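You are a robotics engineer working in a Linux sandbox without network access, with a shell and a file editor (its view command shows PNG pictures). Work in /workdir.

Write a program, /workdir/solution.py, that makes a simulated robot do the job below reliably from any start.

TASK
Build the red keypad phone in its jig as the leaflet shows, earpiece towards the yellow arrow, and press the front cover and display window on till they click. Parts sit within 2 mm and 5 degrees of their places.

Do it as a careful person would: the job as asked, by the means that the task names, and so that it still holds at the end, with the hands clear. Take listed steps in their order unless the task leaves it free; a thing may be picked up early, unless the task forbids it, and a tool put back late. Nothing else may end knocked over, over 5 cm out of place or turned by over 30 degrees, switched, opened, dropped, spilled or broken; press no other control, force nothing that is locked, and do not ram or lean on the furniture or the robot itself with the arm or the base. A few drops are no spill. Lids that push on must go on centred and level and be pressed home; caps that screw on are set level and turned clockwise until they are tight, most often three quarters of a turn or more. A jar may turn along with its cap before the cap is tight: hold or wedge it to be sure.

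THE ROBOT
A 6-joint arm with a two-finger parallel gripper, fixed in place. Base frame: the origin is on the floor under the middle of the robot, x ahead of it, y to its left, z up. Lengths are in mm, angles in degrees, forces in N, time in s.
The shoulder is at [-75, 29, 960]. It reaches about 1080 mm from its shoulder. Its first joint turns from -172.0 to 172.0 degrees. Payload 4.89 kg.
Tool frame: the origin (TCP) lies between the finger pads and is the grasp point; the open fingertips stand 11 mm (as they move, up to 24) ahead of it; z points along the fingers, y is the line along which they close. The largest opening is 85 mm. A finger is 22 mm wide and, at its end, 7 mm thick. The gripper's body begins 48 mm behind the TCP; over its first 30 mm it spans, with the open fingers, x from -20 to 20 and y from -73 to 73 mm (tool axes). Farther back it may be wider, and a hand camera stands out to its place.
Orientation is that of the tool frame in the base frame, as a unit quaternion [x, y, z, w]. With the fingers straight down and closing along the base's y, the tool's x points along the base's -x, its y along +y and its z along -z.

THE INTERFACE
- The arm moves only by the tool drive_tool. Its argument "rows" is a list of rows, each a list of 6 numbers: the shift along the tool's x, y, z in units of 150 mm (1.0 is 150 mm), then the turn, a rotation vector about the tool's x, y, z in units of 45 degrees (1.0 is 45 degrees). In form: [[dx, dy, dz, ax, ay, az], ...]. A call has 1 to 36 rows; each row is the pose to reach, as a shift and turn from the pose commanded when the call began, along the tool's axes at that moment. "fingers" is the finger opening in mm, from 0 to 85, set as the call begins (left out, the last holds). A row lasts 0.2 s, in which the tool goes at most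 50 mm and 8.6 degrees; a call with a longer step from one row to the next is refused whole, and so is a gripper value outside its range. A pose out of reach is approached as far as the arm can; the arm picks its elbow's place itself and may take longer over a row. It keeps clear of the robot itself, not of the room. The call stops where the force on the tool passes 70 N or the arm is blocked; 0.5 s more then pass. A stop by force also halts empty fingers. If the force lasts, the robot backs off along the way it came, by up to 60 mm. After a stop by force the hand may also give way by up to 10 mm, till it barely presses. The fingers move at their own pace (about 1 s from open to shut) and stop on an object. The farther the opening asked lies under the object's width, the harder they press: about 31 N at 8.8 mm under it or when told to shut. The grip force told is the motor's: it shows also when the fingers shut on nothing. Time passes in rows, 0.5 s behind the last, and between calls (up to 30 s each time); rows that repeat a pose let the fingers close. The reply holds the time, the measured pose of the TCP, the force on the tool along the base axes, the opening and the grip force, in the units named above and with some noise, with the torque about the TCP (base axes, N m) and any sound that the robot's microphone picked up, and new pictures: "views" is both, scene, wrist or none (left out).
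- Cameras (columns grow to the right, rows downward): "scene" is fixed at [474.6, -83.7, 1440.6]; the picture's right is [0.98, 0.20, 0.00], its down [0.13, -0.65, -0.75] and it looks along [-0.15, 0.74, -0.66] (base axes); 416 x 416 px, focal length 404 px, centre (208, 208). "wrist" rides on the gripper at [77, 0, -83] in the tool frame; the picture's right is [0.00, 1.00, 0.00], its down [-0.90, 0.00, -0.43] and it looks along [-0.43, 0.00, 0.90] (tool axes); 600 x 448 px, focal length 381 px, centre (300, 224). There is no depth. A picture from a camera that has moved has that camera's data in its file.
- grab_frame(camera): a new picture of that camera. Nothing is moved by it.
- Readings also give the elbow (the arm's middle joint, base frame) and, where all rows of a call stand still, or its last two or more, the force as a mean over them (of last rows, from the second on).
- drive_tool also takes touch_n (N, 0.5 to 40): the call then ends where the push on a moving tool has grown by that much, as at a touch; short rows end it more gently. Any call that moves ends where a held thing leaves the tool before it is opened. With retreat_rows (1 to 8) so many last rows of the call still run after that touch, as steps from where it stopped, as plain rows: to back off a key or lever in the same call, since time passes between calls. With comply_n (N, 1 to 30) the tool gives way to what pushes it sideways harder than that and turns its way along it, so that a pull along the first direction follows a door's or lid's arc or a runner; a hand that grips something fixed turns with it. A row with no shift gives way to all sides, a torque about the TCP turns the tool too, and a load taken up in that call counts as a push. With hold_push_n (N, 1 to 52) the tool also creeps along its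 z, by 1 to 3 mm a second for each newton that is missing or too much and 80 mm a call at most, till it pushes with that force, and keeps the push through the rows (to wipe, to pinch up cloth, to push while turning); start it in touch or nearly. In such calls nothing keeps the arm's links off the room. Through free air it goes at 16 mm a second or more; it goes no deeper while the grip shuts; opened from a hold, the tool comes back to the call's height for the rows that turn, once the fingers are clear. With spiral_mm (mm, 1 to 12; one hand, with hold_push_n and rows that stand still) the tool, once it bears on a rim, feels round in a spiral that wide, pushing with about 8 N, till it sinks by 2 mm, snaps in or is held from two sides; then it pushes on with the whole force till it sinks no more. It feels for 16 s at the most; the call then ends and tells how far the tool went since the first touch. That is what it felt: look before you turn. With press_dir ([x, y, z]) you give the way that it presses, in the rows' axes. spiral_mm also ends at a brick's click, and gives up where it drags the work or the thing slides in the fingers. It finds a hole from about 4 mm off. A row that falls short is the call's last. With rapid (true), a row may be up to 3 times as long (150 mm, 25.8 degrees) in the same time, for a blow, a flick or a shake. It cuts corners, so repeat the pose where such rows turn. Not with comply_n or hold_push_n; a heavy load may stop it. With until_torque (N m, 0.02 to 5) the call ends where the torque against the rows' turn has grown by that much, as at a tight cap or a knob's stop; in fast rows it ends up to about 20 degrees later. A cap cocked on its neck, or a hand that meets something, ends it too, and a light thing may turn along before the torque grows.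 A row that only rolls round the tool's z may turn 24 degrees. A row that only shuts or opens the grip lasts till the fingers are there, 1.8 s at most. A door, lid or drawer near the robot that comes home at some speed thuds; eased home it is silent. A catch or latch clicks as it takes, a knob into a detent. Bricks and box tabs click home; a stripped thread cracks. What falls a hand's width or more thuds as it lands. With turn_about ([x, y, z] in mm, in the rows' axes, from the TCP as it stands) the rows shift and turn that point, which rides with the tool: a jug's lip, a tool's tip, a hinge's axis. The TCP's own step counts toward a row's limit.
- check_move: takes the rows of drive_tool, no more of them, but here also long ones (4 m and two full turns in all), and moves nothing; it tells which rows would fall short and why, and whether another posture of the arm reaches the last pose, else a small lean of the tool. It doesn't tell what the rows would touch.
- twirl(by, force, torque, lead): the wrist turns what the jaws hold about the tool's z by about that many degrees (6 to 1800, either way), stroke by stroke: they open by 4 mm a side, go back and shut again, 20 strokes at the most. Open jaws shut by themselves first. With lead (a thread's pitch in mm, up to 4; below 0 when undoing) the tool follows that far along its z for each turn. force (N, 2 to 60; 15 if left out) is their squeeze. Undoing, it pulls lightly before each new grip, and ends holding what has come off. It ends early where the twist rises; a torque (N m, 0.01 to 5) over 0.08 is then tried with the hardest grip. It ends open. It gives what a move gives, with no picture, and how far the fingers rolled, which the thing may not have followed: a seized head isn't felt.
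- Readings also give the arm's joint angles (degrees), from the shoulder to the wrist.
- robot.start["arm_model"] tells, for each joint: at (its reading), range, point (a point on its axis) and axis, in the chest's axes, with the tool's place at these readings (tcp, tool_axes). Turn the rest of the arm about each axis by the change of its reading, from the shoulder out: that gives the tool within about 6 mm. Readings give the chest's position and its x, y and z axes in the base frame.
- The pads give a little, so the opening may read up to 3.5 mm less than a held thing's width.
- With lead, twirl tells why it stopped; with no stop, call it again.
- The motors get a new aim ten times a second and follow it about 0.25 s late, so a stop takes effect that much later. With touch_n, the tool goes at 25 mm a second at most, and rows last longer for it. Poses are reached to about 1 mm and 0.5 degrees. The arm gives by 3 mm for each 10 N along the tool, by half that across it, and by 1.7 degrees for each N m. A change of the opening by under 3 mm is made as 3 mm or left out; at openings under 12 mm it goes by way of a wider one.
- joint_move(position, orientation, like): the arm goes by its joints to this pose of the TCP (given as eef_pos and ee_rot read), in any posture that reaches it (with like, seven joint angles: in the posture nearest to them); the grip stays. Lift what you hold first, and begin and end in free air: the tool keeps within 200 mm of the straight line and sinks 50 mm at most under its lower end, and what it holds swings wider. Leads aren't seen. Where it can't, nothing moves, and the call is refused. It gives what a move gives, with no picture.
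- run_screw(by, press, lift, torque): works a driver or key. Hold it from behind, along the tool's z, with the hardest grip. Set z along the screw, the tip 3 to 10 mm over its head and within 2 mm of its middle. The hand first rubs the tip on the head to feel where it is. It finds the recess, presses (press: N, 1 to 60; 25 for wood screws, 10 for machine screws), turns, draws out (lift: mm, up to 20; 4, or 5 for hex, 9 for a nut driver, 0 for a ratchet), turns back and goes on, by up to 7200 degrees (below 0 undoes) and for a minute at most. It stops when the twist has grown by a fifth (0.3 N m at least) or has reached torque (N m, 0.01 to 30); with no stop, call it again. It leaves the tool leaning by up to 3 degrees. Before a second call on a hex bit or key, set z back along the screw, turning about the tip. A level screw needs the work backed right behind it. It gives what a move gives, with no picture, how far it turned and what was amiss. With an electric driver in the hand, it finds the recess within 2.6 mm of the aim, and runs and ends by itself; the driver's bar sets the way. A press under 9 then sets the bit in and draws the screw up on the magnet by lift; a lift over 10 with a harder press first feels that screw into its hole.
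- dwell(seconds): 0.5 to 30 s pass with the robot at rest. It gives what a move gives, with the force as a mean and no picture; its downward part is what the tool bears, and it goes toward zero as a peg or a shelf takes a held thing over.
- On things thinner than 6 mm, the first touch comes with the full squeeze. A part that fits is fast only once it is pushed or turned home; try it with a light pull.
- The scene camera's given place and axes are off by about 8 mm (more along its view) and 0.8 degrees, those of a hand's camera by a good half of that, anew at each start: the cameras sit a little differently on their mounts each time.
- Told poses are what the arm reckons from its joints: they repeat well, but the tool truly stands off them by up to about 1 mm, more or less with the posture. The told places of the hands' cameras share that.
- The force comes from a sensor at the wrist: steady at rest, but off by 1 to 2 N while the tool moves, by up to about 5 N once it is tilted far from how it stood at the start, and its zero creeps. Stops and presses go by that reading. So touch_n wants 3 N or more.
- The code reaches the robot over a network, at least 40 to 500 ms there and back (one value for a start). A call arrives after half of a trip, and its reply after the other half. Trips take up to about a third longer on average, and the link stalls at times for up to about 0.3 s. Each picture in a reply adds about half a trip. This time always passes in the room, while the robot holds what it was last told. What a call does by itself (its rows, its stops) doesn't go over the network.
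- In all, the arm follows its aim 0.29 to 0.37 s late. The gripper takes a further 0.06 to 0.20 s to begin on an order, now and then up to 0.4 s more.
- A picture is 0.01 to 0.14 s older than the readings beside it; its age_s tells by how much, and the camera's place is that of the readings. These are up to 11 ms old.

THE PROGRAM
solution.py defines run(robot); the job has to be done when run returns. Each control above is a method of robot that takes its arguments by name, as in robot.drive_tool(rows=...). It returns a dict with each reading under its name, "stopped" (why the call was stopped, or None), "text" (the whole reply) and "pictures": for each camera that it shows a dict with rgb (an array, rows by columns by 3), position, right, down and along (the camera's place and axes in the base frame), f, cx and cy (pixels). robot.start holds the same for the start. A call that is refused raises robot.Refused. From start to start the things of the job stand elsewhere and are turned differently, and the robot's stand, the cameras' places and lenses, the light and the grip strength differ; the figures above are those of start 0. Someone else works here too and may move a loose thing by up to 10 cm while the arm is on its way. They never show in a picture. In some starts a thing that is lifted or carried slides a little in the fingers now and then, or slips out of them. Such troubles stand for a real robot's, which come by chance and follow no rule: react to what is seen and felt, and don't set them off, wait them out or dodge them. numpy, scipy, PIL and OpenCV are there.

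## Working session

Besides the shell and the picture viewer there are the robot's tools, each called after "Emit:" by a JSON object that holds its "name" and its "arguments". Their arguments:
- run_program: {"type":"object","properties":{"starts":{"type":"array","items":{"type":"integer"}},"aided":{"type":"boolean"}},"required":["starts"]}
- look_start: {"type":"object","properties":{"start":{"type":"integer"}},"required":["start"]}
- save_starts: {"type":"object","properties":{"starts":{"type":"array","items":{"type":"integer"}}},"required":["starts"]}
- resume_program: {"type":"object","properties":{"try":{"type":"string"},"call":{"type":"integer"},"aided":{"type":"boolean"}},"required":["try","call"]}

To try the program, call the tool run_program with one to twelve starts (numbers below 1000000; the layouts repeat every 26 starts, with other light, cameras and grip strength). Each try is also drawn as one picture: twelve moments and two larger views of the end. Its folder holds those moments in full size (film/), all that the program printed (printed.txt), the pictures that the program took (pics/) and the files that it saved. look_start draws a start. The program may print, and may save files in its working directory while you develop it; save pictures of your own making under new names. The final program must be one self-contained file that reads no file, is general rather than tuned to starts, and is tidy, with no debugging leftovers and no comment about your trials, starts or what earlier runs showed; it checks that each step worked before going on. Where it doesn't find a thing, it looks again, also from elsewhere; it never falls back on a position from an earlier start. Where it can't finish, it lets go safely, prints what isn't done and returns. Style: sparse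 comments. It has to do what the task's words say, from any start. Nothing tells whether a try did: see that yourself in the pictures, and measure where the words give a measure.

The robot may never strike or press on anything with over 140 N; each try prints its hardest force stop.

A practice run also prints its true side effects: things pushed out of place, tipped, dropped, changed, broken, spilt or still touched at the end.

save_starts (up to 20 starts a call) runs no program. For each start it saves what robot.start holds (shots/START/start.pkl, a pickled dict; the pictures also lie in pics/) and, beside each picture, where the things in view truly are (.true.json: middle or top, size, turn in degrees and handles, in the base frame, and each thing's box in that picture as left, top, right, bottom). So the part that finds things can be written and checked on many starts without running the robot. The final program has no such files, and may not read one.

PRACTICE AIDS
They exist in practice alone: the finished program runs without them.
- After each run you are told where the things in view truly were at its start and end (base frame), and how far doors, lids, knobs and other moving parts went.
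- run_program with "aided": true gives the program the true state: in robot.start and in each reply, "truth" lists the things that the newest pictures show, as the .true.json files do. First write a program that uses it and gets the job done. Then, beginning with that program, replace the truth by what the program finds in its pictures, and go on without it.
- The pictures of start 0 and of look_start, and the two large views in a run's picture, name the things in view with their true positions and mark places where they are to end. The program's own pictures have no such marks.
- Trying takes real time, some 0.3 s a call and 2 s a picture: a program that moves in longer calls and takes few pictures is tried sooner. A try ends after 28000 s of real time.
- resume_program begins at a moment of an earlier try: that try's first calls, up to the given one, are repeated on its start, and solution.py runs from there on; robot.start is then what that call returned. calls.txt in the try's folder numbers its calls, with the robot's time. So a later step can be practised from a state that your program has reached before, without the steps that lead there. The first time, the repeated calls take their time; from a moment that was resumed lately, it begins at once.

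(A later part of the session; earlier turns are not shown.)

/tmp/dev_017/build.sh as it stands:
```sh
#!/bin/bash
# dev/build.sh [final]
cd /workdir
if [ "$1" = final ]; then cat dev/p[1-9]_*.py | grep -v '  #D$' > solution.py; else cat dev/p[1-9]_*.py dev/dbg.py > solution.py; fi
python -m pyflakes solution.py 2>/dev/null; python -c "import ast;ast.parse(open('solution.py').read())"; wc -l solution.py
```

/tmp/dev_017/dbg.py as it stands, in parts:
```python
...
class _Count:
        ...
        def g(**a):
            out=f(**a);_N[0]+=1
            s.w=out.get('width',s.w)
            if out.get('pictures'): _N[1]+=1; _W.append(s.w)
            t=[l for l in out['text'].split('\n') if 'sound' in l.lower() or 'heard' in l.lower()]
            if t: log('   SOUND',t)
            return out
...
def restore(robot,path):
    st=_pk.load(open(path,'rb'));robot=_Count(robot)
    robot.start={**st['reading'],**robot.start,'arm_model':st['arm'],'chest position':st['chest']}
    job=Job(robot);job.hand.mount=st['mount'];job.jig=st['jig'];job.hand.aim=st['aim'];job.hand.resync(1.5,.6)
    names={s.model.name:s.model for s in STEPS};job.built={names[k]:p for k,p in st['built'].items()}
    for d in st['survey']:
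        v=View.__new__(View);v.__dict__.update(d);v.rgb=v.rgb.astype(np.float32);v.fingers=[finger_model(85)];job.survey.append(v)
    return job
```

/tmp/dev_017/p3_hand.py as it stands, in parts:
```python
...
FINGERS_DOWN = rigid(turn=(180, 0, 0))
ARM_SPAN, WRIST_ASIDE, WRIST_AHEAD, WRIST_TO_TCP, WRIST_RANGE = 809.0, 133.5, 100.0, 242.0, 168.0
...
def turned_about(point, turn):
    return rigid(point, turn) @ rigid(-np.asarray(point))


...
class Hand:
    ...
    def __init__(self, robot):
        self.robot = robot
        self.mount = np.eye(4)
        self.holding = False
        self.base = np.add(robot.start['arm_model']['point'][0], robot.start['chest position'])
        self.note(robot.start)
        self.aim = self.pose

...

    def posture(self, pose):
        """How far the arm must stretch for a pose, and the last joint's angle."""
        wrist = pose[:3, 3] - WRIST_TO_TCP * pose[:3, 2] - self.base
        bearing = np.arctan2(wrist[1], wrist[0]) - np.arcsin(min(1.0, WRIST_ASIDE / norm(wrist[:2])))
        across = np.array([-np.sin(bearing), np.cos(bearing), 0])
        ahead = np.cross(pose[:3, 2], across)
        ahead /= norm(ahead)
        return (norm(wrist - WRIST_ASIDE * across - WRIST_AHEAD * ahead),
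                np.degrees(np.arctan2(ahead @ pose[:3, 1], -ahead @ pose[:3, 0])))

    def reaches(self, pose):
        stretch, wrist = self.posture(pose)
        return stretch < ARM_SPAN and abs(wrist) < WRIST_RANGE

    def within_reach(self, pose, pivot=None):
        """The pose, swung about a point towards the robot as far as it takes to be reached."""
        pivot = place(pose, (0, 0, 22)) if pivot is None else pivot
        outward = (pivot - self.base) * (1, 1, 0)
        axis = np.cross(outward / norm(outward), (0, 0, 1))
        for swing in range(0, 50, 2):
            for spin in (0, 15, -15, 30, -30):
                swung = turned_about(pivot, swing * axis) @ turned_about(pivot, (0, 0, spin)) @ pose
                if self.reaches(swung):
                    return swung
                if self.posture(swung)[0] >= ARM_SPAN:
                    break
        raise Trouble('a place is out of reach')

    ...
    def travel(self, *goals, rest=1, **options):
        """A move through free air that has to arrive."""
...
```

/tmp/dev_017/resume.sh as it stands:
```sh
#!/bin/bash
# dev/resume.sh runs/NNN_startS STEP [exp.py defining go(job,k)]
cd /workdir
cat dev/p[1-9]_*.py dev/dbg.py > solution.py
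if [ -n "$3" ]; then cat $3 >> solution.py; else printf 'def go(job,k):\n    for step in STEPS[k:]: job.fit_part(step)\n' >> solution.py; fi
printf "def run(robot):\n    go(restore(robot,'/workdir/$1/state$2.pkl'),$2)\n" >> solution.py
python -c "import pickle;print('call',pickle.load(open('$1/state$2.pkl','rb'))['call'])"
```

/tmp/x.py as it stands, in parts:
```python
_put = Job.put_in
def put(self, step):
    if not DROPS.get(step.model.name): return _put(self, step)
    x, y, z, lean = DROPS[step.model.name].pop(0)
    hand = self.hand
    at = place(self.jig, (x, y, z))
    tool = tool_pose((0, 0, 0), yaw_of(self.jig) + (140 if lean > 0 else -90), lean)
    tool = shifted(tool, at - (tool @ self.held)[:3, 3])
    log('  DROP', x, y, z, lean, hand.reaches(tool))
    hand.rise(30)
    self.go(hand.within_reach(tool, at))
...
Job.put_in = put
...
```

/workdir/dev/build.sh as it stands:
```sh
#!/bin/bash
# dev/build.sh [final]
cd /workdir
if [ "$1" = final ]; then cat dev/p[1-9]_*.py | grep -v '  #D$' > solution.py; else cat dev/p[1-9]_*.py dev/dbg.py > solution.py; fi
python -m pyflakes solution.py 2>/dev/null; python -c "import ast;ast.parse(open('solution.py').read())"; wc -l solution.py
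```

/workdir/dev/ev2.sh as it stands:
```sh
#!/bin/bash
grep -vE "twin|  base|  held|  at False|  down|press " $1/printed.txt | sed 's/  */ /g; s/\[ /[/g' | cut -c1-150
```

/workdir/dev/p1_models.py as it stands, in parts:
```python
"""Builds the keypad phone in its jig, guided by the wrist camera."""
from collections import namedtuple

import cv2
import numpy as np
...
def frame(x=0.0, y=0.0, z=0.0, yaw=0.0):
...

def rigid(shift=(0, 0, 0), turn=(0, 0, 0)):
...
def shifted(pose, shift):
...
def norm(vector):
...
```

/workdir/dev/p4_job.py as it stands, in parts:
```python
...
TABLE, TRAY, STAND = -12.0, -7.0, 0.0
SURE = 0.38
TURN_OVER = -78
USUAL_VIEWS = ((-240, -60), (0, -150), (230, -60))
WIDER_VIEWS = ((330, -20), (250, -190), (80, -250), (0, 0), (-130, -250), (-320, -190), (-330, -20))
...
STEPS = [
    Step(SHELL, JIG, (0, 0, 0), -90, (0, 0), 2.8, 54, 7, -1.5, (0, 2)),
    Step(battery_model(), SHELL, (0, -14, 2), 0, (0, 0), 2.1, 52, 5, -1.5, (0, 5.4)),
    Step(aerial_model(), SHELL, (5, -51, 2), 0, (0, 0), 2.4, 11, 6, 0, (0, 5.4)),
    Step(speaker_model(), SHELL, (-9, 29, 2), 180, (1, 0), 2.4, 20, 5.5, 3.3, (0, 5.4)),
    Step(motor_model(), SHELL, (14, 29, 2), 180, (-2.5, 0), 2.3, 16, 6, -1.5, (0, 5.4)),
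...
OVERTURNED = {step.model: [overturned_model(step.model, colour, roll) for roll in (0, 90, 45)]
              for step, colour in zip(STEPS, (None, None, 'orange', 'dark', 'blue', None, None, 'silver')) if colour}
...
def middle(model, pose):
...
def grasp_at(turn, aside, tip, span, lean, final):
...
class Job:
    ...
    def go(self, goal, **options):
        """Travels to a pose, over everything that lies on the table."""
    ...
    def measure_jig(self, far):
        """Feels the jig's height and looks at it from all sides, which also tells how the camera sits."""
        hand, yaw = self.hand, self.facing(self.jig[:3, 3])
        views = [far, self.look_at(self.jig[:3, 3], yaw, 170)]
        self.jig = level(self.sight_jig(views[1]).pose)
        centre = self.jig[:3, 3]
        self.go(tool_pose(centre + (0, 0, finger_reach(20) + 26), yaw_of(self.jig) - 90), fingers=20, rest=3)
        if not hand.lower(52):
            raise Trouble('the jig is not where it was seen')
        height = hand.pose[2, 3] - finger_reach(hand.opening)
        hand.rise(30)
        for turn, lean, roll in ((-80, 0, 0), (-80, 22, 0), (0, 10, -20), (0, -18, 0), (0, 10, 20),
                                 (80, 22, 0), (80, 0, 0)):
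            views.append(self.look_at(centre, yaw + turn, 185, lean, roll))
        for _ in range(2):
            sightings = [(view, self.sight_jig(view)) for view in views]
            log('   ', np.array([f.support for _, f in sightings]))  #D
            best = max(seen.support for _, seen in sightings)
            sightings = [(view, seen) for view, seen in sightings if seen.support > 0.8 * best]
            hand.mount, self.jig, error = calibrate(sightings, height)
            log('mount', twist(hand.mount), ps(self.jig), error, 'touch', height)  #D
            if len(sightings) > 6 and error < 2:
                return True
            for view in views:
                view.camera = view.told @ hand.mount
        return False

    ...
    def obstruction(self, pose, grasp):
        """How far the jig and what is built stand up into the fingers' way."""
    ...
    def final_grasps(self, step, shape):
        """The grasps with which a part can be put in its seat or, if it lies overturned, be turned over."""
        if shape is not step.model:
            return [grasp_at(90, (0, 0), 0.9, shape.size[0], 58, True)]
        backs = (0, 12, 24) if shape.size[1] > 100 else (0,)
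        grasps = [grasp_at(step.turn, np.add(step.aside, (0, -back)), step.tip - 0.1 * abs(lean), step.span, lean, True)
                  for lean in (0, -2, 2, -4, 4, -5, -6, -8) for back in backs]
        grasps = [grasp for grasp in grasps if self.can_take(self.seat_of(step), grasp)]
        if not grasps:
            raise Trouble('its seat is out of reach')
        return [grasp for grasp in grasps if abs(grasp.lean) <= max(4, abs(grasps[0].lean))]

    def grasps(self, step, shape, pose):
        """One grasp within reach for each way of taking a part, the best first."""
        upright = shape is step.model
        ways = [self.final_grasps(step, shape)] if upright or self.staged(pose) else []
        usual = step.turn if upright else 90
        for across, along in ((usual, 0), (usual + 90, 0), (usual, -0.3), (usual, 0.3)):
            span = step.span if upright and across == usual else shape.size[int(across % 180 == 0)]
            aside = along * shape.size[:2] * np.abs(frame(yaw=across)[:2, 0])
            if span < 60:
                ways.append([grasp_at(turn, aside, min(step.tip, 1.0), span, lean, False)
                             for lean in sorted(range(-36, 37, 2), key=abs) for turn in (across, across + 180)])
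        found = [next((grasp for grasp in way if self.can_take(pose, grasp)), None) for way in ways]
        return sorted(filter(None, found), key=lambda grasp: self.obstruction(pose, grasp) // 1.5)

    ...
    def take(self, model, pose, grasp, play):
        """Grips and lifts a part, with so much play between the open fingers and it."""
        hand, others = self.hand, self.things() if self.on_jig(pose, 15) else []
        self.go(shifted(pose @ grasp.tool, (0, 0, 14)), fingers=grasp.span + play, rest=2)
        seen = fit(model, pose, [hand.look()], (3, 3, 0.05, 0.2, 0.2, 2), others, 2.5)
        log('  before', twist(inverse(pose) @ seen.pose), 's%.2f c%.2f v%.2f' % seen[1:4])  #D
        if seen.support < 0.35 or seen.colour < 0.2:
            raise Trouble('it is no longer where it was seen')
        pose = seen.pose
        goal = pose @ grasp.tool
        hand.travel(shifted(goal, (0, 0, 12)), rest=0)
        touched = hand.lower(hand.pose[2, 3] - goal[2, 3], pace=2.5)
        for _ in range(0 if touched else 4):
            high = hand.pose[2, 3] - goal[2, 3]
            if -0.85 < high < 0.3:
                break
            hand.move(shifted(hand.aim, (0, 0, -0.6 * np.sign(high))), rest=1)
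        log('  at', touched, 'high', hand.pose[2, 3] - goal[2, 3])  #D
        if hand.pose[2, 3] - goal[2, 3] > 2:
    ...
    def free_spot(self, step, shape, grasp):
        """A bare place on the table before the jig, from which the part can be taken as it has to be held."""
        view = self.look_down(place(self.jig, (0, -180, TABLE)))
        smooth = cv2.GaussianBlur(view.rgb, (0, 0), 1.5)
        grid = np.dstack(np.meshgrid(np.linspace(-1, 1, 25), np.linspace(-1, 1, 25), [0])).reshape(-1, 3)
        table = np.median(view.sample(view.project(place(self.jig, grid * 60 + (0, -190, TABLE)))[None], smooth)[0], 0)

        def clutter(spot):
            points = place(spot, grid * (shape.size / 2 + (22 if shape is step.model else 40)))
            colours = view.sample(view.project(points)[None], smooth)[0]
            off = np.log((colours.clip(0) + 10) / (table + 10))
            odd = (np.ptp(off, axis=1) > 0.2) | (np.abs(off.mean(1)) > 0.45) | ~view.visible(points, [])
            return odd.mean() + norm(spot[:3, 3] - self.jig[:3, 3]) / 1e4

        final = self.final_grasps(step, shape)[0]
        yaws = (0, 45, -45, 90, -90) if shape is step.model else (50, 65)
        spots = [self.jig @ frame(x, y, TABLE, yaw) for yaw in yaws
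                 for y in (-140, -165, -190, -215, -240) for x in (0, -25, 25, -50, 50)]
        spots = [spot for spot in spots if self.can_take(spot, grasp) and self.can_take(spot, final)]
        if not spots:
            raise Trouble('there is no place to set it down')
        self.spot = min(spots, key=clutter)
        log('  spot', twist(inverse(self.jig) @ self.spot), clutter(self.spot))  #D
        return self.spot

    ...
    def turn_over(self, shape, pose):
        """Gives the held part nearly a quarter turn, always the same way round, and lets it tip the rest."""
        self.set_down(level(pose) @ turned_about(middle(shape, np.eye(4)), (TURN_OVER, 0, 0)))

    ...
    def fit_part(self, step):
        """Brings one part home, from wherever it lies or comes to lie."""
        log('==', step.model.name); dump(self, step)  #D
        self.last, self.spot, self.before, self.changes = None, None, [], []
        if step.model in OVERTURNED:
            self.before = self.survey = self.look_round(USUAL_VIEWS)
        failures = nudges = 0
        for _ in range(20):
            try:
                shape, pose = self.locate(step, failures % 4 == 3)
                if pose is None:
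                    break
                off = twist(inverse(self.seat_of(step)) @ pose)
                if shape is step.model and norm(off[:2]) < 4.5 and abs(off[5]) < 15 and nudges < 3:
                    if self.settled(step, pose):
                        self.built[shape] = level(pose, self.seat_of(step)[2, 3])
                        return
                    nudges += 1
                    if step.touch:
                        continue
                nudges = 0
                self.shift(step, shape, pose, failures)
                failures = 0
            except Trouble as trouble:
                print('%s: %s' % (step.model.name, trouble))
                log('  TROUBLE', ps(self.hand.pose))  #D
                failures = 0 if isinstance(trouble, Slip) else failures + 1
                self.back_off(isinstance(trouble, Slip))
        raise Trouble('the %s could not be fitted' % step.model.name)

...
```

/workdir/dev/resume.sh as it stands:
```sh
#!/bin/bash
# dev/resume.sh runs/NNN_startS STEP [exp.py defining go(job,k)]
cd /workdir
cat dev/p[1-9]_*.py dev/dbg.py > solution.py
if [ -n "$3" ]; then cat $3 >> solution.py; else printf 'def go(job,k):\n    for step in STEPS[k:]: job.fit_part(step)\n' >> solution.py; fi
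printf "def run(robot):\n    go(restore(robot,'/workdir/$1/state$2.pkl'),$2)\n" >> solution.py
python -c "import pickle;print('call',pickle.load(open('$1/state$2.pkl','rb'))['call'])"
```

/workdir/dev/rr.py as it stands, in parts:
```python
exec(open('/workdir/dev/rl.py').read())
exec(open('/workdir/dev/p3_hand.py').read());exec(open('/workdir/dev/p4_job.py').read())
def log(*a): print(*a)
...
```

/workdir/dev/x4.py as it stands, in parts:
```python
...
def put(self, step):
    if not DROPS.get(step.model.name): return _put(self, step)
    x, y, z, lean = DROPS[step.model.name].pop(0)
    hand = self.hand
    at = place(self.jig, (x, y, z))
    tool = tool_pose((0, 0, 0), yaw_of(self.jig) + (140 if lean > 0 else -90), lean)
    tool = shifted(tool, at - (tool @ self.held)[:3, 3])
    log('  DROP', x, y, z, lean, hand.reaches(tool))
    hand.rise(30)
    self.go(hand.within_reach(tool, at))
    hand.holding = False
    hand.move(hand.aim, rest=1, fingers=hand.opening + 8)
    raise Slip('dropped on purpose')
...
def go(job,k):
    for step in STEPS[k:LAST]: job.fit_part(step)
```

```bash
cd /workdir; dev/ev2.sh runs/020_start14 | head -130
```

```text
c0 p0 == aerial block
c6 p3 hits [(0.4, [-269.0, -38.0, -0.0]), (0.24, [-274.0, -38.0, -0.0]), (0.23, [-261.0, -38.0, -0.0])]
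c10 p5 inspect [249.79 899.25 751.81 | 1.42 0.10 136.82] q0.47 [-268.88 -37.96 -0.5 ] None [0.47]
c12 p6 before [0.04 -0.25 -0. 0. -0.05 -0.14] s0.63 c0.65 v1.00
c17 p7 gripped 10.60 19.40 [0.16 0.01 -0.28 0.01 -0.14 0. ] s0.57 c0.20 v0.76
c18 p7 DROP -120 -30 25 60 True
aerial block: dropped on purpose
c22 p7 TROUBLE [362.20 776.10 790.40 | 0.13 -60.13 95.30]
c29 p9 inspect [358.68 817.42 744.74 | 0.11 -0.20 96.24] q0.46 [-134.04 -18.67 -7.5 ] None [0.46]
c31 p10 before [-0.19 0.06 0. 0. 0.04 -0.02] s0.69 c0.43 v1.00
c36 p11 gripped 11.00 19.70 [-0.11 0.03 -0.37 0. -0.11 0.05] s0.62 c0.25 v0.76
c49 p16 inspect [434.50 696.84 754.11 | 5.03 -0.02 -45.28] q0.42 [4.87 -50.13 2.01] None [0.42]
c49 p16 CHECK [0.33 0.46 0.23 5.04 -0. -0.07]
c51 p16 FEEL -0.26
c52 p16 == loudspeaker
c58 p19 hits [(0.91, [296.0, -21.0, 0.0]), (0.4, [210.0, -17.0, 0.0]), (0.39, [216.0, 5.0, 0.0]), (0.29, [-267.0, -75.0, -0.0]), (0.22, [-69.0, -5.0, 
c62 p21 inspect [661.02 510.21 751.61 | -0.33 -0.40 -45.07] q0.54 [296.98 -21.55 -0.31] None [0.54]
c64 p22 before [-0.11 -0.2 0. -0. -0.04 -0. ] s0.72 c0.82 v1.00
c68 p23 gripped 19.80 17.60 [0.21 0.01 -0.34 -0. -0.03 -0. ] s0.64 c0.52 v1.00
c69 p23 DROP 5 -15 28 70 True
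c71 p23 stop: stopped in row 16: the arm was blocked (forearm on something outside); the commanded pose [462.00 697.30 809.10 | -0.11 -70.31 94.34] [0
loudspeaker: the arm was stopped: stopped in row 16: the arm was blocked (forearm on something outside); the commanded pose is now the measured one
c71 p23 TROUBLE [462.00 697.30 809.10 | -0.11 -70.31 94.34]
c72 p23 resync [2.47 1.86 0.91 -0.59 0.73 -0.46]
c72 p23 stop: stopped in row 5: the arm was blocked (forearm on something outside); the commanded pose i [463.30 698.40 810.80 | 0.63 -70.72 96.32] [-
c74 p23 resync [-2.36 0.09 1.13 0.13 -0.16 0.39]
c80 p25 inspect [456.49 726.53 759.67 | 16.63 -26.32 -7.42] q0.04 [-0.63 -13.59 7.53] None [0.04]
c82 p26 hits [(0.38, [208.0, -18.0, 0.0]), (0.37, [203.0, -1.0, 0.0]), (0.34, [-59.0, 20.0, -12.0]), (0.34, [216.0, -12.0, -12.0]), (0.33, [-55.0, 13.
c86 p28 inspect [597.87 574.99 756.36 | -13.43 2.49 -44.81] q0.15 [206.51 -20.51 4.37] None [0.15]
c90 p30 inspect [424.44 786.96 777.25 | -29.76 -16.72 6.13] q0.10 [-66.05 6.42 25.04] None [0.1]
c94 p32 inspect [603.93 573.33 742.37 | 10.75 -0.12 -0.05] q0.16 [211.98 -17.41 -9.61] None [0.16]
c100 p35 traces [(6.8, [-56.0, 12.0, -0.0]), (6.0, [298.0, -19.0, 0.0]), (5.5, [-66.0, 12.0, -0.0])]
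c104 p37 inspect [441.47 793.98 739.25 | -3.53 -0.04 -134.34] q0.37 [-58.97 23.39 -12.97] 45 [0.06 0.21 0.2 0.37]
c106 p38 spot [-50. -140. -12. 0. 0. 65.] 0.01
c108 p39 before [0.12 -0.38 0. -0.07 -0. -0.26] s0.55 c0.80 v1.00
c110 p39 at True high 3.86
loudspeaker: something is in the way of the fingers
c110 p39 TROUBLE [439.50 797.40 768.60 | 0.04 3.45 -44.31]
c116 p41 inspect [441.47 794.07 739.21 | -3.75 -0.13 -134.33] q0.36 [-59.04 23.46 -13.01] 45 [0.09 0.2 0.18 0.36]
c118 p42 spot [-50. -140. -12. 0. 0. 65.] 0.01
c120 p43 before [0.25 -0.44 0. -0.07 -0. -0.35] s0.59 c0.79 v1.00
c122 p43 at True high 12.43
loudspeaker: something is in the way of the fingers
c122 p43 TROUBLE [442.30 793.40 776.80 | 0.22 3.87 -44.46]
c130 p46 hits [(0.37, [210.0, -16.0, 0.0]), (0.36, [227.0, 8.0, 0.0]), (0.35, [216.0, 5.0, 0.0]), (0.34, [-61.0, 20.0, -0.0]), (0.32, [-28.0, -68.0, 0
c134 p48 inspect [604.42 568.90 753.52 | 0.21 0.02 -45.07] q0.20 [215.45 -20.18 1.54] 0 [0.13 0.2 0.2 0.2 ]
c138 p50 inspect [441.40 794.02 739.27 | -3.81 -0.14 -134.49] q0.36 [-59.04 23.37 -12.95] 45 [0.05 0.2 0.2 0.36]
c140 p51 spot [-50. -140. -12. 0. 0. 65.] 0.01
c142 p52 before [0.15 -0.18 -0. -0.06 -0. -0.2 ] s0.61 c0.80 v1.00
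c144 p52 at True high 12.39
loudspeaker: something is in the way of the fingers
c144 p52 TROUBLE [442.60 793.00 776.80 | 0.29 3.72 -44.57]
c150 p54 inspect [441.47 794.06 739.19 | -3.90 -0.24 -134.42] q0.37 [-59.03 23.45 -13.03] 45 [0.08 0.2 0.18 0.37]
c152 p55 spot [-50. -140. -12. 0. 0. 65.] 0.01
c154 p56 before [0.01 -0.08 -0. -0.02 -0. -0.04] s0.53 c0.93 v0.95
c156 p56 at True high 12.80
loudspeaker: something is in the way of the fingers
c156 p56 TROUBLE [442.60 792.90 777.20 | 3.79 -0.15 -134.56]
c162 p58 inspect [441.37 794.02 739.33 | -3.81 -0.14 -134.45] q0.36 [-59.07 23.34 -12.9 ] 45 [0.07 0.2 0.2 0.36]
c164 p59 spot [-50. -140. -12. 0. 0. 65.] 0.01
c166 p60 before [-0.01 -0.24 -0. -0.03 -0. -0.02] s0.54 c0.93 v0.95
c168 p60 at True high 12.55
loudspeaker: something is in the way of the fingers
c168 p60 TROUBLE [442.60 792.50 777.10 | 3.69 -0.20 -134.56]
c174 p62 inspect [441.44 794.08 739.26 | -3.89 -0.14 -134.39] q0.37 [-59.06 23.44 -12.96] 45 [0.07 0.2 0.17 0.37]
c176 p63 spot [-50. -140. -12. 0. 0. 65.] 0.01
c178 p64 before [0.16 -0.03 0. -0.08 -0. -0.42] s0.59 c0.82 v1.00
c180 p64 at True high 12.59
loudspeaker: something is in the way of the fingers
c180 p64 TROUBLE [446.50 789.40 776.60 | 0.07 4.07 -44.97]
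c188 p67 hits [(0.39, [210.0, -17.0, 0.0]), (0.36, [234.0, -7.0, 0.0]), (0.36, [227.0, 8.0, 0.0]), (0.35, [-19.0, -70.0, 0.0]), (0.32, [-61.0, 20.0, -
c192 p69 inspect [603.48 570.22 751.32 | 0.17 -0.57 -45.07] q0.20 [213.86 -19.92 -0.66] 0 [0.14 0.2 0.2 0.2 ]
c196 p71 inspect [441.43 793.96 739.29 | -3.64 -0.22 -134.41] q0.36 [-58.98 23.35 -12.93] 45 [0.08 0.2 0.17 0.36]
c198 p72 spot [-50. -140. -12. 0. 0. 65.] 0.01
c200 p73 before [0.52 -0.15 0. -0.13 -0. -0.11] s0.59 c0.83 v1.00
c202 p73 at True high 12.53
loudspeaker: something is in the way of the fingers
c202 p73 TROUBLE [446.30 788.60 776.60 | 0.20 3.51 -44.46]
c208 p75 inspect [441.44 794.05 739.29 | -3.88 -0.06 -134.68] q0.37 [-59.04 23.42 -12.93] 45 [0.07 0.2 0.2 0.37]
c210 p76 spot [-50. -140. -12. 0. 0. 65.] 0.01
c212 p77 before [0.2 -0.17 -0. -0.06 0. 0.15] s0.57 c0.80 v1.00
c214 p77 at True high 5.70
loudspeaker: something is in the way of the fingers
c214 p77 TROUBLE [438.70 796.70 770.50 | 0.02 3.96 -44.82]
c220 p79 inspect [441.41 794.03 739.26 | -3.79 -0.13 -134.27] q0.37 [-59.05 23.38 -12.96] 45 [0.07 0.2 0.19 0.37]
c222 p80 spot [-50. -140. -12. 0. 0. 65.] 0.01
c224 p81 before [0.25 -0.43 0. -0.07 -0. -0.19] s0.55 c0.80 v1.00
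c226 p81 at True high 5.93
loudspeaker: something is in the way of the fingers
c226 p81 TROUBLE [438.40 796.80 770.70 | 0.11 3.92 -44.46]
c232 p83 inspect [441.44 794.03 739.25 | -3.80 -0.04 -134.42] q0.37 [-59.03 23.4 -12.98] 45 [0.07 0.2 0.19 0.37]
c234 p84 spot [-50. -140. -12. 0. 0. 65.] 0.01
c236 p85 before [0.35 -0.27 0. -0.07 -0. -0.36] s0.59 c0.79 v1.00
c238 p85 at True high 12.11
loudspeaker: something is in the way of the fingers
c238 p85 TROUBLE [442.30 793.00 776.50 | -0.08 3.75 -44.45]
c246 p88 hits [(0.4, [210.0, -17.0, 0.0]), (0.37, [216.0, 5.0, 0.0]), (0.36, [205.0, 2.0, 0.0]), (0.33, [-61.0, 19.0, -0.0]), (0.3, [-267.0, -75.0, -0
c250 p90 inspect [605.81 571.07 751.55 | -0.17 0.22 -45.07] q0.20 [214.89 -17.66 -0.43] 0 [0.18 0.2 0.2 0.2 ]
c254 p92 inspect [441.43 794.00 739.28 | -3.70 -0.14 -134.47] q0.36 [-59.02 23.38 -12.94] 45 [0.07 0.2 0.2 0.36]
c256 p93 spot [-50. -140. -12. 0. 0. 65.] 0.01
c258 p94 before [0.04 -0.17 -0. -0.08 -0. -0.25] s0.59 c0.79 v1.00
c260 p94 at True high 12.39
loudspeaker: something is in the way of the fingers
c260 p94 TROUBLE [443.00 793.00 776.80 | 0.17 3.77 -44.35]
c266 p96 inspect [442.80 795.27 739.46 | -5.65 10.87 -147.98] q0.35 [-58.95 25.24 -12.76] 45 [0.06 0.2 0.19 0.35]
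c268 p97 spot [-50. -140. -12. 0. 0. 65.] 0.01
c271 p98 before [0.24 0.04 -0. -0.01 0. 0.29] s0.54 c0.93 v0.95
c272 p98 resync [0.76 -1.06 -2.82 -0.17 0.16 0.12]
c273 p98 resync [0.69 0.07 -2.44 -0.07 -0.08 -0.23]
c274 p98 resync [0.55 0.47 -2.4 0.07 0.21 -0.12]
c275 p98 at True high 14.81
loudspeaker: something is in the way of the fingers
c275 p98 TROUBLE [440.10 790.00 778.90 | -5.54 -11.09 32.42]
c282 p100 inspect [441.46 794.08 739.20 | -3.87 -0.14 -134.38] q0.36 [-59.05 23.46 -13.02] 45 [0.05 0.2 0.15 0.36]
c284 p101 spot [-50. -140. -12. 0. 0. 65.] 0.01
c286 p102 before [-0.11 -0.14 -0. -0.02 -0. -0.12] s0.53 c0.93 v0.95
c288 p102 at True high 12.59
loudspeaker: something is in the way of the fingers
c288 p102 TROUBLE [442.30 793.00 777.00 | 3.94 -0.21 -134.41]
c294 p104 inspect [441.45 794.02 739.27 | -3.73 -0.14 -134.43] q0.37 [-59.01 23.41 -12.95] 45 [0.07 0.2 0.17 0.37]
c296 p105 spot [-50. -140. -12. 0. 0. 65.] 0.01
c298 p106 before [0.14 -0.17 -0. -0.09 -0. -0.34] s0.60 c0.81 v1.00
c300 p106 at True high 12.66
loudspeaker: something is in the way of the fingers
c300 p106 TROUBLE [446.30 789.30 776.70 | 0.22 3.87 -44.57]
c308 p109 hits [(0.37, [210.0, -17.0, 0.0]), (0.36, [228.0, 9.0, 0.0]), (0.34, [-61.0, 20.0, -0.0]), (0.34, [216.0, 5.0, 0.0]), (0.3, [21.0, -69.0, 0.
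c312 p111 inspect [603.10 571.42 753.16 | 0.02 -0.05 -45.07] q0.20 [212.74 -19.34 1.18] 0 [0.18 0.2 0.2 0.2 ]
c316 p113 inspect [442.77 795.20 739.44 | -5.45 10.63 -147.67] q0.35 [-58.92 25.17 -12.79] 45 [0.08 0.2 0.16 0.35]
c318 p114 spot [-50. -140. -12. 0. 0. 65.] 0.01
c320 p115 before [-0. -0.18 0. -0.06 -0. -0.12] s0.60 c0.85 v1.00
```

```bash
cd /workdir; python - <<'E'
p='dev/p4_job.py';s=open(p).read()
s=s.replace("TURN_OVER = -78\n","TURN_FROM, TURN_TO = 52, -26\n")
s=s.replace("shape.size[0], 58, True)]","shape.size[0], TURN_FROM, True)]")
s=s.replace("(TURN_OVER, 0, 0)","(TURN_TO - TURN_FROM, 0, 0)")
s=s.replace("else (50, 65)","else (50, 65, 80)")
old=s[s.index("        for across, along in ((usual, 0)"):s.index("        found = [next((grasp for grasp in way")]
new='''        tip = max(min(step.tip, 1.0), shape.size[2] / 2 - 2.5)
        for along, across in product((0, -1, 1), (usual, usual + 90)):
            span = step.span if upright and across == usual else shape.size[int(across % 180 == 0)]
            aside = along * np.maximum(0.3 * shape.size[:2], 7) * np.abs(frame(yaw=across)[:2, 0])
            if span < 60:
                ways.append([grasp_at(turn, aside, tip, span, lean, False)
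                             for lean in sorted(range(-36, 37, 2), key=abs) for turn in (across, across + 180)])
'''
s=s.replace(old,new)
s=s.replace("""        self.go(shifted(pose @ grasp.tool, (0, 0, 14)), fingers=grasp.span + play, rest=2)
""","""        above = (0, 0, 14 + self.obstruction(pose, grasp))
        self.go(shifted(pose @ grasp.tool, above), fingers=grasp.span + play, rest=2)
""")
s=s.replace("hand.travel(shifted(goal, (0, 0, 12)), rest=0)","hand.travel(shifted(goal, above), rest=0)")
s=s.replace("        for _ in range(20):\n            try:","        for _ in range(28):\n            try:")
s=s.replace("""            if len(sightings) > 6 and error < 2:
                return True""","""            if len(sightings) > 6 and error < 2:
                hand.table = self.jig[2, 3] + TABLE
                return True""")
open(p,'w').write(s)
p='dev/p1_models.py';s=open(p).read()
s=s.replace("from collections import namedtuple\n","from collections import namedtuple\nfrom itertools import product\n")
open(p,'w').write(s)
p='dev/p3_hand.py';s=open(p).read()
s=s.replace("        self.holding = False\n        self.base","        self.holding = False\n        self.table = -np.inf\n        self.base")
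old=s[s.index("    def posture(self, pose):"):s.index("    def within_reach(")]
new='''    def posture(self, pose):
        """For a pose: how far the arm must stretch, the last joint's angle, and the height of the forearm's end."""
        wrist = pose[:3, 3] - WRIST_TO_TCP * pose[:3, 2] - self.base
        bearing = np.arctan2(wrist[1], wrist[0]) - np.arcsin(min(1.0, WRIST_ASIDE / norm(wrist[:2])))
        across = np.array([-np.sin(bearing), np.cos(bearing), 0])
        ahead = np.cross(pose[:3, 2], across)
        ahead /= norm(ahead)
        forearm = wrist - WRIST_ASIDE * across - WRIST_AHEAD * ahead
        return norm(forearm), np.degrees(np.arctan2(ahead @ pose[:3, 1], -ahead @ pose[:3, 0])), forearm[2] + self.base[2]

    def reaches(self, pose):
        stretch, wrist, height = self.posture(pose)
        return stretch < ARM_SPAN and abs(wrist) < WRIST_RANGE and height > self.table + 88

'''
s=s.replace(old,new)
open(p,'w').write(s)
p='dev/dbg.py';s=open(p).read()
s=s.replace("job.hand.aim=st['aim'];","job.hand.aim=st['aim'];job.hand.table=job.jig[2,3]+TABLE;")
open(p,'w').write(s)
E
cat > /tmp/t.py <<'E'
exec(open('/workdir/dev/rr.py').read())
for name in ('017_start14','017_start8','017_start19','017_start22','017_start25','017_start4','016_start3','016_start6','016_start9','016_start11','015_start1','015_start2','015_start10'):
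    st=pickle.load(open('/workdir/runs/%s/state0.pkl'%name,'rb'))
    class R: start={**st['reading'],'arm_model':st['arm'],'chest position':st['chest']}
    j=Job(R);j.jig=st['jig'];j.hand.table=j.jig[2,3]-12
    if name=='017_start14': print('blocked',j.hand.posture(frame(462,697.3,809.1,94.34)@FINGERS_DOWN@rigid(turn=(0,70.3,0))))
    sh=OVERTURNED[STEPS[2].model][1];g=j.final_grasps(STEPS[2],sh)[0]
    out=[]
    for yaw in (50,65,80):
        sp=j.jig@frame(0,-165,-12,yaw)
        a=j.hand.posture(sp@g.tool);b=j.hand.posture(sp@turned_about(middle(sh,np.eye(4)),(TURN_TO-TURN_FROM,0,0))@g.tool)
        out.append('%d: %4.0f %4.0f %3.0f > %4.0f %4.0f'%(yaw,a[0],a[1],a[2]-j.hand.table,b[0],b[1]))
    print(name,' | '.join(out))
E
python /tmp/t.py
```

```text
blocked (579.808970532579, np.float64(151.36909127927592), np.float64(808.0418655709959))
017_start14 50:  432  137 115 >  689  148 | 65:  456  115 139 >  670  134 | 80:  496   91 172 >  644  120
017_start8 50:  472  132 120 >  716  143 | 65:  501  109 147 >  694  130 | 80:  545   85 180 >  666  115
017_start19 50:  382  137 115 >  644  149 | 65:  404  114 140 >  625  136 | 80:  444   90 173 >  600  122
017_start22 50:  372  149 105 >  652  157 | 65:  387  129 123 >  637  144 | 80:  415  106 152 >  616  131
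017_start25 50:  421  131 121 >  669  144 | 65:  449  108 149 >  647  131 | 80:  494   83 182 >  620  117
017_start4 50:  362  121 133 >  604  141 | 65:  395   97 164 >  581  128 | 80:  447   73 196 >  553  113
016_start3 50:  382  137 115 >  644  149 | 65:  405  114 140 >  625  136 | 80:  444   89 173 >  600  122
016_start6 50:  317  127 125 >  576  146 | 65:  344  103 155 >  556  133 | 80:  392   79 188 >  530  119
016_start9 50:  421  131 121 >  669  144 | 65:  449  108 148 >  648  131 | 80:  494   83 182 >  621  117
016_start11 50:  370  129 123 >  622  145 | 65:  397  105 152 >  601  132 | 80:  444   81 185 >  574  117
015_start1 50:  473  132 119 >  716  143 | 65:  501  109 146 >  694  130 | 80:  545   85 179 >  666  115
015_start2 50:  465  148 106 >  737  154 | 65:  483  129 123 >  720  141 | 80:  514  106 151 >  697  128
015_start10 50:  317  127 126 >  575  146 | 65:  344  103 156 >  555  133 | 80:  391   79 189 >  529  119
```

```bash
cd /workdir; sed -i 's/(140 if lean > 0 else -90)/(160 if lean > 0 else -90)/' dev/x4.py
python - <<'E'
p='/workdir/dev/x4.py';s=open(p).read()
s=s.replace("    for step in STEPS[k:LAST]: job.fit_part(step)\n","""    for step in STEPS[k:LAST]:
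        try: job.fit_part(step)
        except Trouble as t: print('FAILED', t); return
""")
open(p,'w').write(s)
E
cp dev/x4.py /tmp/x.py; cat >> /tmp/x.py <<'E'
DROPS={'aerial block':[(-8,10,28,60)],'loudspeaker':[(5,-15,28,62)],'shaker motor':[(0,35,28,62)],'earpiece':[(0,-20,30,62)]}
LAST=8
E
dev/resume.sh runs/017_start14 2 /tmp/x.py
```

```text
call 123
```

Emit:
{"name": "resume_program", "arguments": {"try": "017_start14", "call": 123}}

```text
start 14: the program ran to its end; ended at 1580 s after 543 calls; force stops 0; side effects: none; picture: runs/021_start14/film.png
truly, at the start (base frame, mm): red back shell middle [111.0, 741.0, 746.0], turned -137.0 degrees; small white battery middle [301.0, 954.0, 755.0], turned -43.0 degrees; round loudspeaker middle [661.0, 510.0, 755.0], turned -27.0 degrees; blue shaker motor middle [638.0, 466.0, 755.0], turned -27.0 degrees; long green circuit board middle [327.0, 874.0, 754.0], turned -43.0 degrees; small display middle [582.0, 506.0, 754.0], turned -27.0 degrees; rubber key mat middle [620.0, 580.0, 756.0], turned -27.0 degrees; red front cover middle [530.0, 578.0, 749.0], turned -27.0 degrees; display window middle [693.0, 561.0, 754.0], turned -27.0 degrees
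truly, at the end (base frame, mm): red back shell middle [466.0, 736.0, 758.0], turned -45.0 degrees; small white battery middle [456.0, 726.0, 757.0], turned -45.0 degrees; round loudspeaker middle [480.0, 762.0, 757.0], turned -47.0 degrees; orange aerial block middle [434.0, 696.0, 757.0], turned 135.0 degrees; blue shaker motor middle [510.0, 763.0, 757.0], turned -59.0 degrees; long green circuit board middle [327.0, 874.0, 754.0], turned -43.0 degrees; small display middle [582.0, 506.0, 754.0], turned -27.0 degrees; rubber key mat middle [620.0, 580.0, 756.0], turned -27.0 degrees; red front cover middle [530.0, 578.0, 749.0], turned -27.0 degrees; display window middle [693.0, 561.0, 754.0], turned -27.0 degrees; keypad phone leaflet middle [638.0, 875.0, 873.0], turned -48.0 degrees; left phone parts board middle [332.0, 870.0, 746.0], turned -43.0 degrees; right phone parts board middle [596.0, 549.0, 746.0], turned -27.0 degrees
.    0.   80.] 0.01
c479 p167   before [-0.05  0.14  0.    0.   -0.    0.43] s0.66 c0.91 v0.96
c481 p167   at True high 4.55
shaker motor: something is in the way of the fingers
c481 p167   TROUBLE [ 515.40  767.70  784.20 | -0.22  1.61 -148.06]
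c489 p170   hits [(0.31, [-267.0, -72.0, -0.0]), (0.29, [-9.0, -13.0, 0.0]), (0.28, [-68.0, -15.0, -0.0]), (0.28, [223.0, -16.0, 0.0]), (0.28, [-266.0, -41.0, -0.0])]
c493 p172   inspect [ 238.24  879.51  733.78 | -8.09 19.37   38.98] q0.06 [-263.05  -60.1   -18.5 ] None [0.06 0.03 0.03 0.03]
c497 p174     base [-0.32  0.11  0.    0.   -0.01  0.01] s0.62 c0.57 v0.69
c497 p174   inspect [ 510.65  764.01  754.00 | -0.44 -1.44   31.52] q0.50 [11.09 51.22  1.8 ] 0 [0.05 0.5  0.32 0.2 ]
c499 p175   spot [ -25. -140.  -12.    0.    0.   80.] 0.01
c501 p176   before [-0.06  0.14  0.    0.   -0.02  0.03] s0.68 c0.91 v0.92
c503 p176   at True high 4.74
shaker motor: something is in the way of the fingers
c503 p176   TROUBLE [ 515.80  767.40  784.30 | -0.21  1.61 -148.67]
c509 p178     base [ 0.01  0.02  0.02  0.   -0.01  0.  ] s0.61 c0.55 v0.68
c509 p178   inspect [ 510.68  764.01  754.13 | -0.38 -1.71   31.56] q0.49 [11.11 51.24  1.93] 0 [0.05 0.49 0.31 0.2 ]
c511 p179   spot [  -0. -140.  -12.    0.    0.   80.] 0.01
c514 p180   before [ 0.14  0.06  0.   -0.01  0.    0.1 ] s0.65 c0.93 v0.92
c516 p180   at True high 4.25
shaker motor: something is in the way of the fingers
c516 p180   TROUBLE [ 510.60  763.90  783.70 |  1.66  0.39  121.58]
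c522 p182     base [ 0.   -0.02 -0.05  0.   -0.01  0.01] s0.62 c0.56 v0.68
c522 p182   inspect [ 510.70  763.99  753.92 | -0.68 -1.94   31.53] q0.50 [11.14 51.25  1.72] 0 [0.06 0.5  0.31 0.2 ]
c524 p183   spot [  -0. -140.  -12.    0.    0.   80.] 0.01
c527 p184   before [ 0.1   0.23  0.   -0.01  0.01  0.64] s0.62 c0.94 v0.92
c529 p184   at True high 4.47
shaker motor: something is in the way of the fingers
c529 p184   TROUBLE [ 510.10  764.00  783.70 |  2.24  0.72  121.93]
c535 p186     base [-0.17 -0.66 -0.05 -0.   -0.   -0.18] s0.61 c0.58 v0.66
c535 p186   inspect [ 510.11  763.43  753.93 | -0.78 -2.01   31.25] q0.50 [11.12 50.43  1.73] 0 [0.05 0.5  0.32 0.2 ]
c537 p187   spot [  -0. -140.  -12.    0.    0.   80.] 0.01
c539 p188   before [ 0.15  0.07  0.    0.   -0.01  0.26] s0.68 c0.91 v0.92
c541 p188   at True high 4.99
shaker motor: something is in the way of the fingers
c541 p188   TROUBLE [ 509.20  763.90  784.30 | -0.89  1.89 -148.52]
FAILED the shaker motor could not be fitted
```

```bash
cd /workdir; dev/ev2.sh runs/021_start14 | grep -vE "before|gripped|hits" | head -110
```

```text
c0 p0 == aerial block
c10 p5 inspect [249.76 899.16 751.96 | 1.53 -0.18 136.98] q0.48 [-268.84 -38.05 -0.35] None [0.48]
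c17 p7 DROP -8 10 28 60 True
aerial block: dropped on purpose
c21 p7 TROUBLE [477.30 727.20 793.30 | -0.04 -60.09 115.14]
c28 p9 inspect [463.19 755.80 760.08 | 0.53 -0.93 115.18] q0.41 [-16.61 11.83 7.9 ] None [0.41]
c40 p13 slid? [0.02 0.01 0.01 -0.01 0.27 0.01] [0.4 0.01 0.54 -0.01 0.39 0.02] s0.55 vs 0.53
c48 p16 inspect [434.08 697.36 754.09 | 3.71 -0.11 -45.60] q0.43 [4.21 -50.06 1.99] None [0.43]
c48 p16 CHECK [-0.3 0.68 0.18 3.72 -0.1 -0.21]
c50 p16 FEEL -0.09
c51 p16 == loudspeaker
c61 p21 inspect [660.56 510.39 752.24 | -0.35 0.22 -0.00] q0.56 [296.53 -21.75 0.32] None [0.56]
c68 p23 DROP 5 -15 28 62 True
loudspeaker: dropped on purpose
c71 p23 TROUBLE [469.50 700.80 791.20 | -0.19 -62.01 114.52]
c78 p25 inspect [459.95 723.86 759.45 | -0.22 0.77 -0.00] q0.57 [3.71 -13.02 7.31] None [0.57]
c99 p33 inspect [480.89 762.48 754.30 | -0.11 0.19 -45.07] q0.61 [-8.84 29.07 2.1 ] None [0.61]
c99 p33 CHECK [0.15 0.15 0.34 -0.1 0.21 0.25]
c101 p33 FEEL -0.33
c102 p33 == shaker motor
c112 p38 inspect [638.09 465.99 751.66 | -0.38 -1.96 -27.64] q0.48 [312.09 -69.02 -0.2 ] None [0.48]
c119 p40 DROP 0 35 28 62 True
shaker motor: dropped on purpose
c122 p40 TROUBLE [500.40 740.40 793.30 | 0.24 -61.87 115.15]
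c129 p42 inspect [510.87 763.35 754.25 | -1.55 0.20 121.29] q0.05 [11.71 50.91 2.05] None [0.05]
c135 p45 inspect [510.86 763.29 754.38 | -1.54 0.70 120.66] q0.06 [11.75 50.86 2.18] None [0.06]
c139 p47 inspect [510.88 763.34 754.33 | 1.64 -0.30 -58.98] q0.06 [11.73 50.91 2.13] None [0.06]
c145 p50 traces [(6.0, [11.0, 59.0, -0.0]), (5.5, [7.0, 53.0, -0.0]), (2.6, [310.0, -70.0, 0.0]), (1.6, [-3.0, -54.0, 0.0]), (1.6, [-27.0, 10.0, -0.0]
c149 p52 inspect [510.89 763.40 754.01 | -0.12 -1.00 30.94] q0.49 [11.7 50.96 1.82] 0 [0.06 0.49 0.3 0.2 ]
c151 p53 spot [-25. -140. -12. 0. 0. 80.] 0.01
c156 p54 at True high 4.56
shaker motor: something is in the way of the fingers
c156 p54 TROUBLE [510.30 763.70 783.90 | 0.98 0.10 120.92]
c162 p56 inspect [511.20 763.53 753.98 | -0.20 -1.37 30.95] q0.49 [11.81 51.27 1.78] 0 [0.06 0.49 0.32 0.2 ]
c164 p57 spot [-25. -140. -12. 0. 0. 80.] 0.01
c169 p58 at True high 4.39
shaker motor: something is in the way of the fingers
c169 p58 TROUBLE [510.40 763.40 783.70 | 1.35 0.29 121.02]
c175 p60 inspect [511.21 763.54 753.90 | -0.44 -1.74 31.11] q0.50 [11.82 51.29 1.7 ] 0 [0.06 0.5 0.31 0.23]
c177 p61 spot [-0. -140. -12. 0. 0. 80.] 0.01
c181 p62 at True high 5.02
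shaker motor: something is in the way of the fingers
c181 p62 TROUBLE [510.20 763.30 784.30 | -0.43 1.54 -148.56]
c193 p67 inspect [231.53 879.54 737.84 | 26.52 -7.66 139.65] q0.07 [-267.81 -64.82 -14.44] None [0.07 0.04 0.03 0.03]
c197 p69 inspect [511.18 763.89 754.01 | -0.43 -1.90 31.02] q0.49 [11.55 51.51 1.81] 0 [0.06 0.49 0.32 0.2 ]
c199 p70 spot [-25. -140. -12. 0. 0. 80.] 0.01
c203 p71 at True high 4.80
shaker motor: something is in the way of the fingers
c203 p71 TROUBLE [510.50 764.20 784.20 | -0.30 1.94 -149.03]
c209 p73 inspect [511.10 764.31 754.06 | -0.47 -2.01 31.24] q0.49 [11.2 51.75 1.86] 0 [0.06 0.49 0.31 0.2 ]
c211 p74 spot [-0. -140. -12. 0. 0. 80.] 0.01
c216 p75 at True high 4.97
shaker motor: something is in the way of the fingers
c216 p75 TROUBLE [513.80 758.40 784.40 | 1.82 0.43 121.33]
c222 p77 inspect [510.87 764.15 754.02 | -0.18 -0.64 31.42] q0.47 [11.15 51.47 1.81] 0 [0.05 0.47 0.31 0.2 ]
c224 p78 spot [-25. -140. -12. 0. 0. 80.] 0.01
c229 p79 at True high 4.93
shaker motor: something is in the way of the fingers
c229 p79 TROUBLE [514.60 757.90 784.30 | 0.57 0.07 120.92]
c235 p81 inspect [510.78 764.07 754.07 | -0.20 -0.71 31.02] q0.48 [11.15 51.36 1.87] 0 [0.05 0.48 0.32 0.2 ]
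c237 p82 spot [-25. -140. -12. 0. 0. 80.] 0.01
c241 p83 at True high 4.42
shaker motor: something is in the way of the fingers
c241 p83 TROUBLE [504.30 760.50 783.80 | -0.15 0.55 -148.68]
c253 p88 inspect [231.85 878.48 744.65 | 0.56 16.07 47.45] q0.07 [-266.84 -65.34 -7.63] None [0.07 0.04 0.03 0.04]
c257 p90 inspect [511.28 763.53 754.06 | -0.16 -0.70 31.17] q0.49 [11.88 51.33 1.86] 0 [0.06 0.49 0.31 0.23]
c259 p91 spot [-0. -140. -12. 0. 0. 80.] 0.01
c263 p92 at True high 4.63
shaker motor: something is in the way of the fingers
c263 p92 TROUBLE [505.20 760.20 784.00 | -0.18 0.66 -148.90]
c269 p94 inspect [511.47 763.30 754.10 | -0.13 -0.66 30.95] q0.48 [12.18 51.3 1.9 ] 0 [0.06 0.48 0.31 0.2 ]
c271 p95 spot [-0. -140. -12. 0. 0. 80.] 0.01
c276 p96 at True high 4.49
shaker motor: something is in the way of the fingers
c276 p96 TROUBLE [508.10 769.50 783.90 | 0.63 0.17 120.51]
c282 p98 inspect [511.65 763.45 754.02 | -0.26 -1.56 31.00] q0.49 [12.19 51.53 1.82] 0 [0.05 0.49 0.31 0.2 ]
c284 p99 spot [-25. -140. -12. 0. 0. 65.] 0.01
c289 p100 at True high 3.99
shaker motor: something is in the way of the fingers
c289 p100 TROUBLE [507.50 769.70 783.30 | 1.55 0.18 121.33]
c295 p102 inspect [510.61 763.11 754.06 | -0.06 -0.69 31.22] q0.49 [11.7 50.56 1.86] 0 [0.14 0.49 0.31 0.2 ]
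c297 p103 spot [-0. -140. -12. 0. 0. 80.] 0.01
c301 p104 at True high 4.66
shaker motor: something is in the way of the fingers
c301 p104 TROUBLE [516.10 766.90 784.20 | -0.22 0.77 -148.31]
c313 p109 inspect [230.50 877.61 747.58 | -17.77 14.50 32.66] q0.08 [-267.18 -66.91 -4.7 ] None [0.08 0.04 0.03 0.04]
c317 p111 inspect [510.58 763.63 754.02 | -0.33 -1.54 31.37] q0.50 [11.31 50.9 1.82] 0 [0.06 0.5 0.31 0.2 ]
c319 p112 spot [-25. -140. -12. 0. 0. 80.] 0.01
c323 p113 at True high 4.70
shaker motor: something is in the way of the fingers
c323 p113 TROUBLE [516.00 766.70 784.30 | -0.21 1.61 -148.56]
c329 p115 inspect [510.74 763.45 754.09 | -0.35 -1.88 31.52] q0.49 [11.55 50.89 1.89] 0 [0.06 0.49 0.31 0.24]
c331 p116 spot [-25. -140. -12. 0. 0. 80.] 0.01
c336 p117 at True high 4.10
shaker motor: something is in the way of the fingers
c336 p117 TROUBLE [510.10 763.70 783.50 | 1.67 0.64 121.68]
c342 p119 inspect [510.27 763.40 754.13 | -0.43 -2.14 31.12] q0.48 [11.25 50.52 1.93] 0 [0.06 0.48 0.32 0.23]
c344 p120 spot [-0. -140. -12. 0. 0. 80.] 0.01
c349 p121 at True high 4.07
shaker motor: something is in the way of the fingers
c349 p121 TROUBLE [509.60 762.90 783.50 | 2.24 0.72 121.52]
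c355 p123 inspect [510.16 763.58 754.09 | -0.51 -2.21 31.72] q0.49 [11.05 50.57 1.89] 0 [0.06 0.49 0.31 0.2 ]
c357 p124 spot [-0. -140. -12. 0. 0. 80.] 0.01
c361 p125 at True high 4.44
shaker motor: something is in the way of the fingers
c361 p125 TROUBLE [508.90 763.40 783.90 | -0.34 2.05 -148.53]
c373 p130 inspect [230.27 877.95 748.08 | -0.43 15.07 46.76] q0.08 [-267.58 -66.83 -4.2 ] None [0.08 0.04 0.03 0.03]
c377 p132 inspect [510.23 763.63 753.98 | -0.53 -2.34 31.36] q0.48 [11.06 50.65 1.78] 0 [0.06 0.48 0.31 0.2 ]
c379 p133 spot [-0. -140. -12. 0. 0. 80.] 0.01
c383 p134 at True high 4.85
```

```bash
cd /workdir
dev/build.sh
```

```text
1421 solution.py
```

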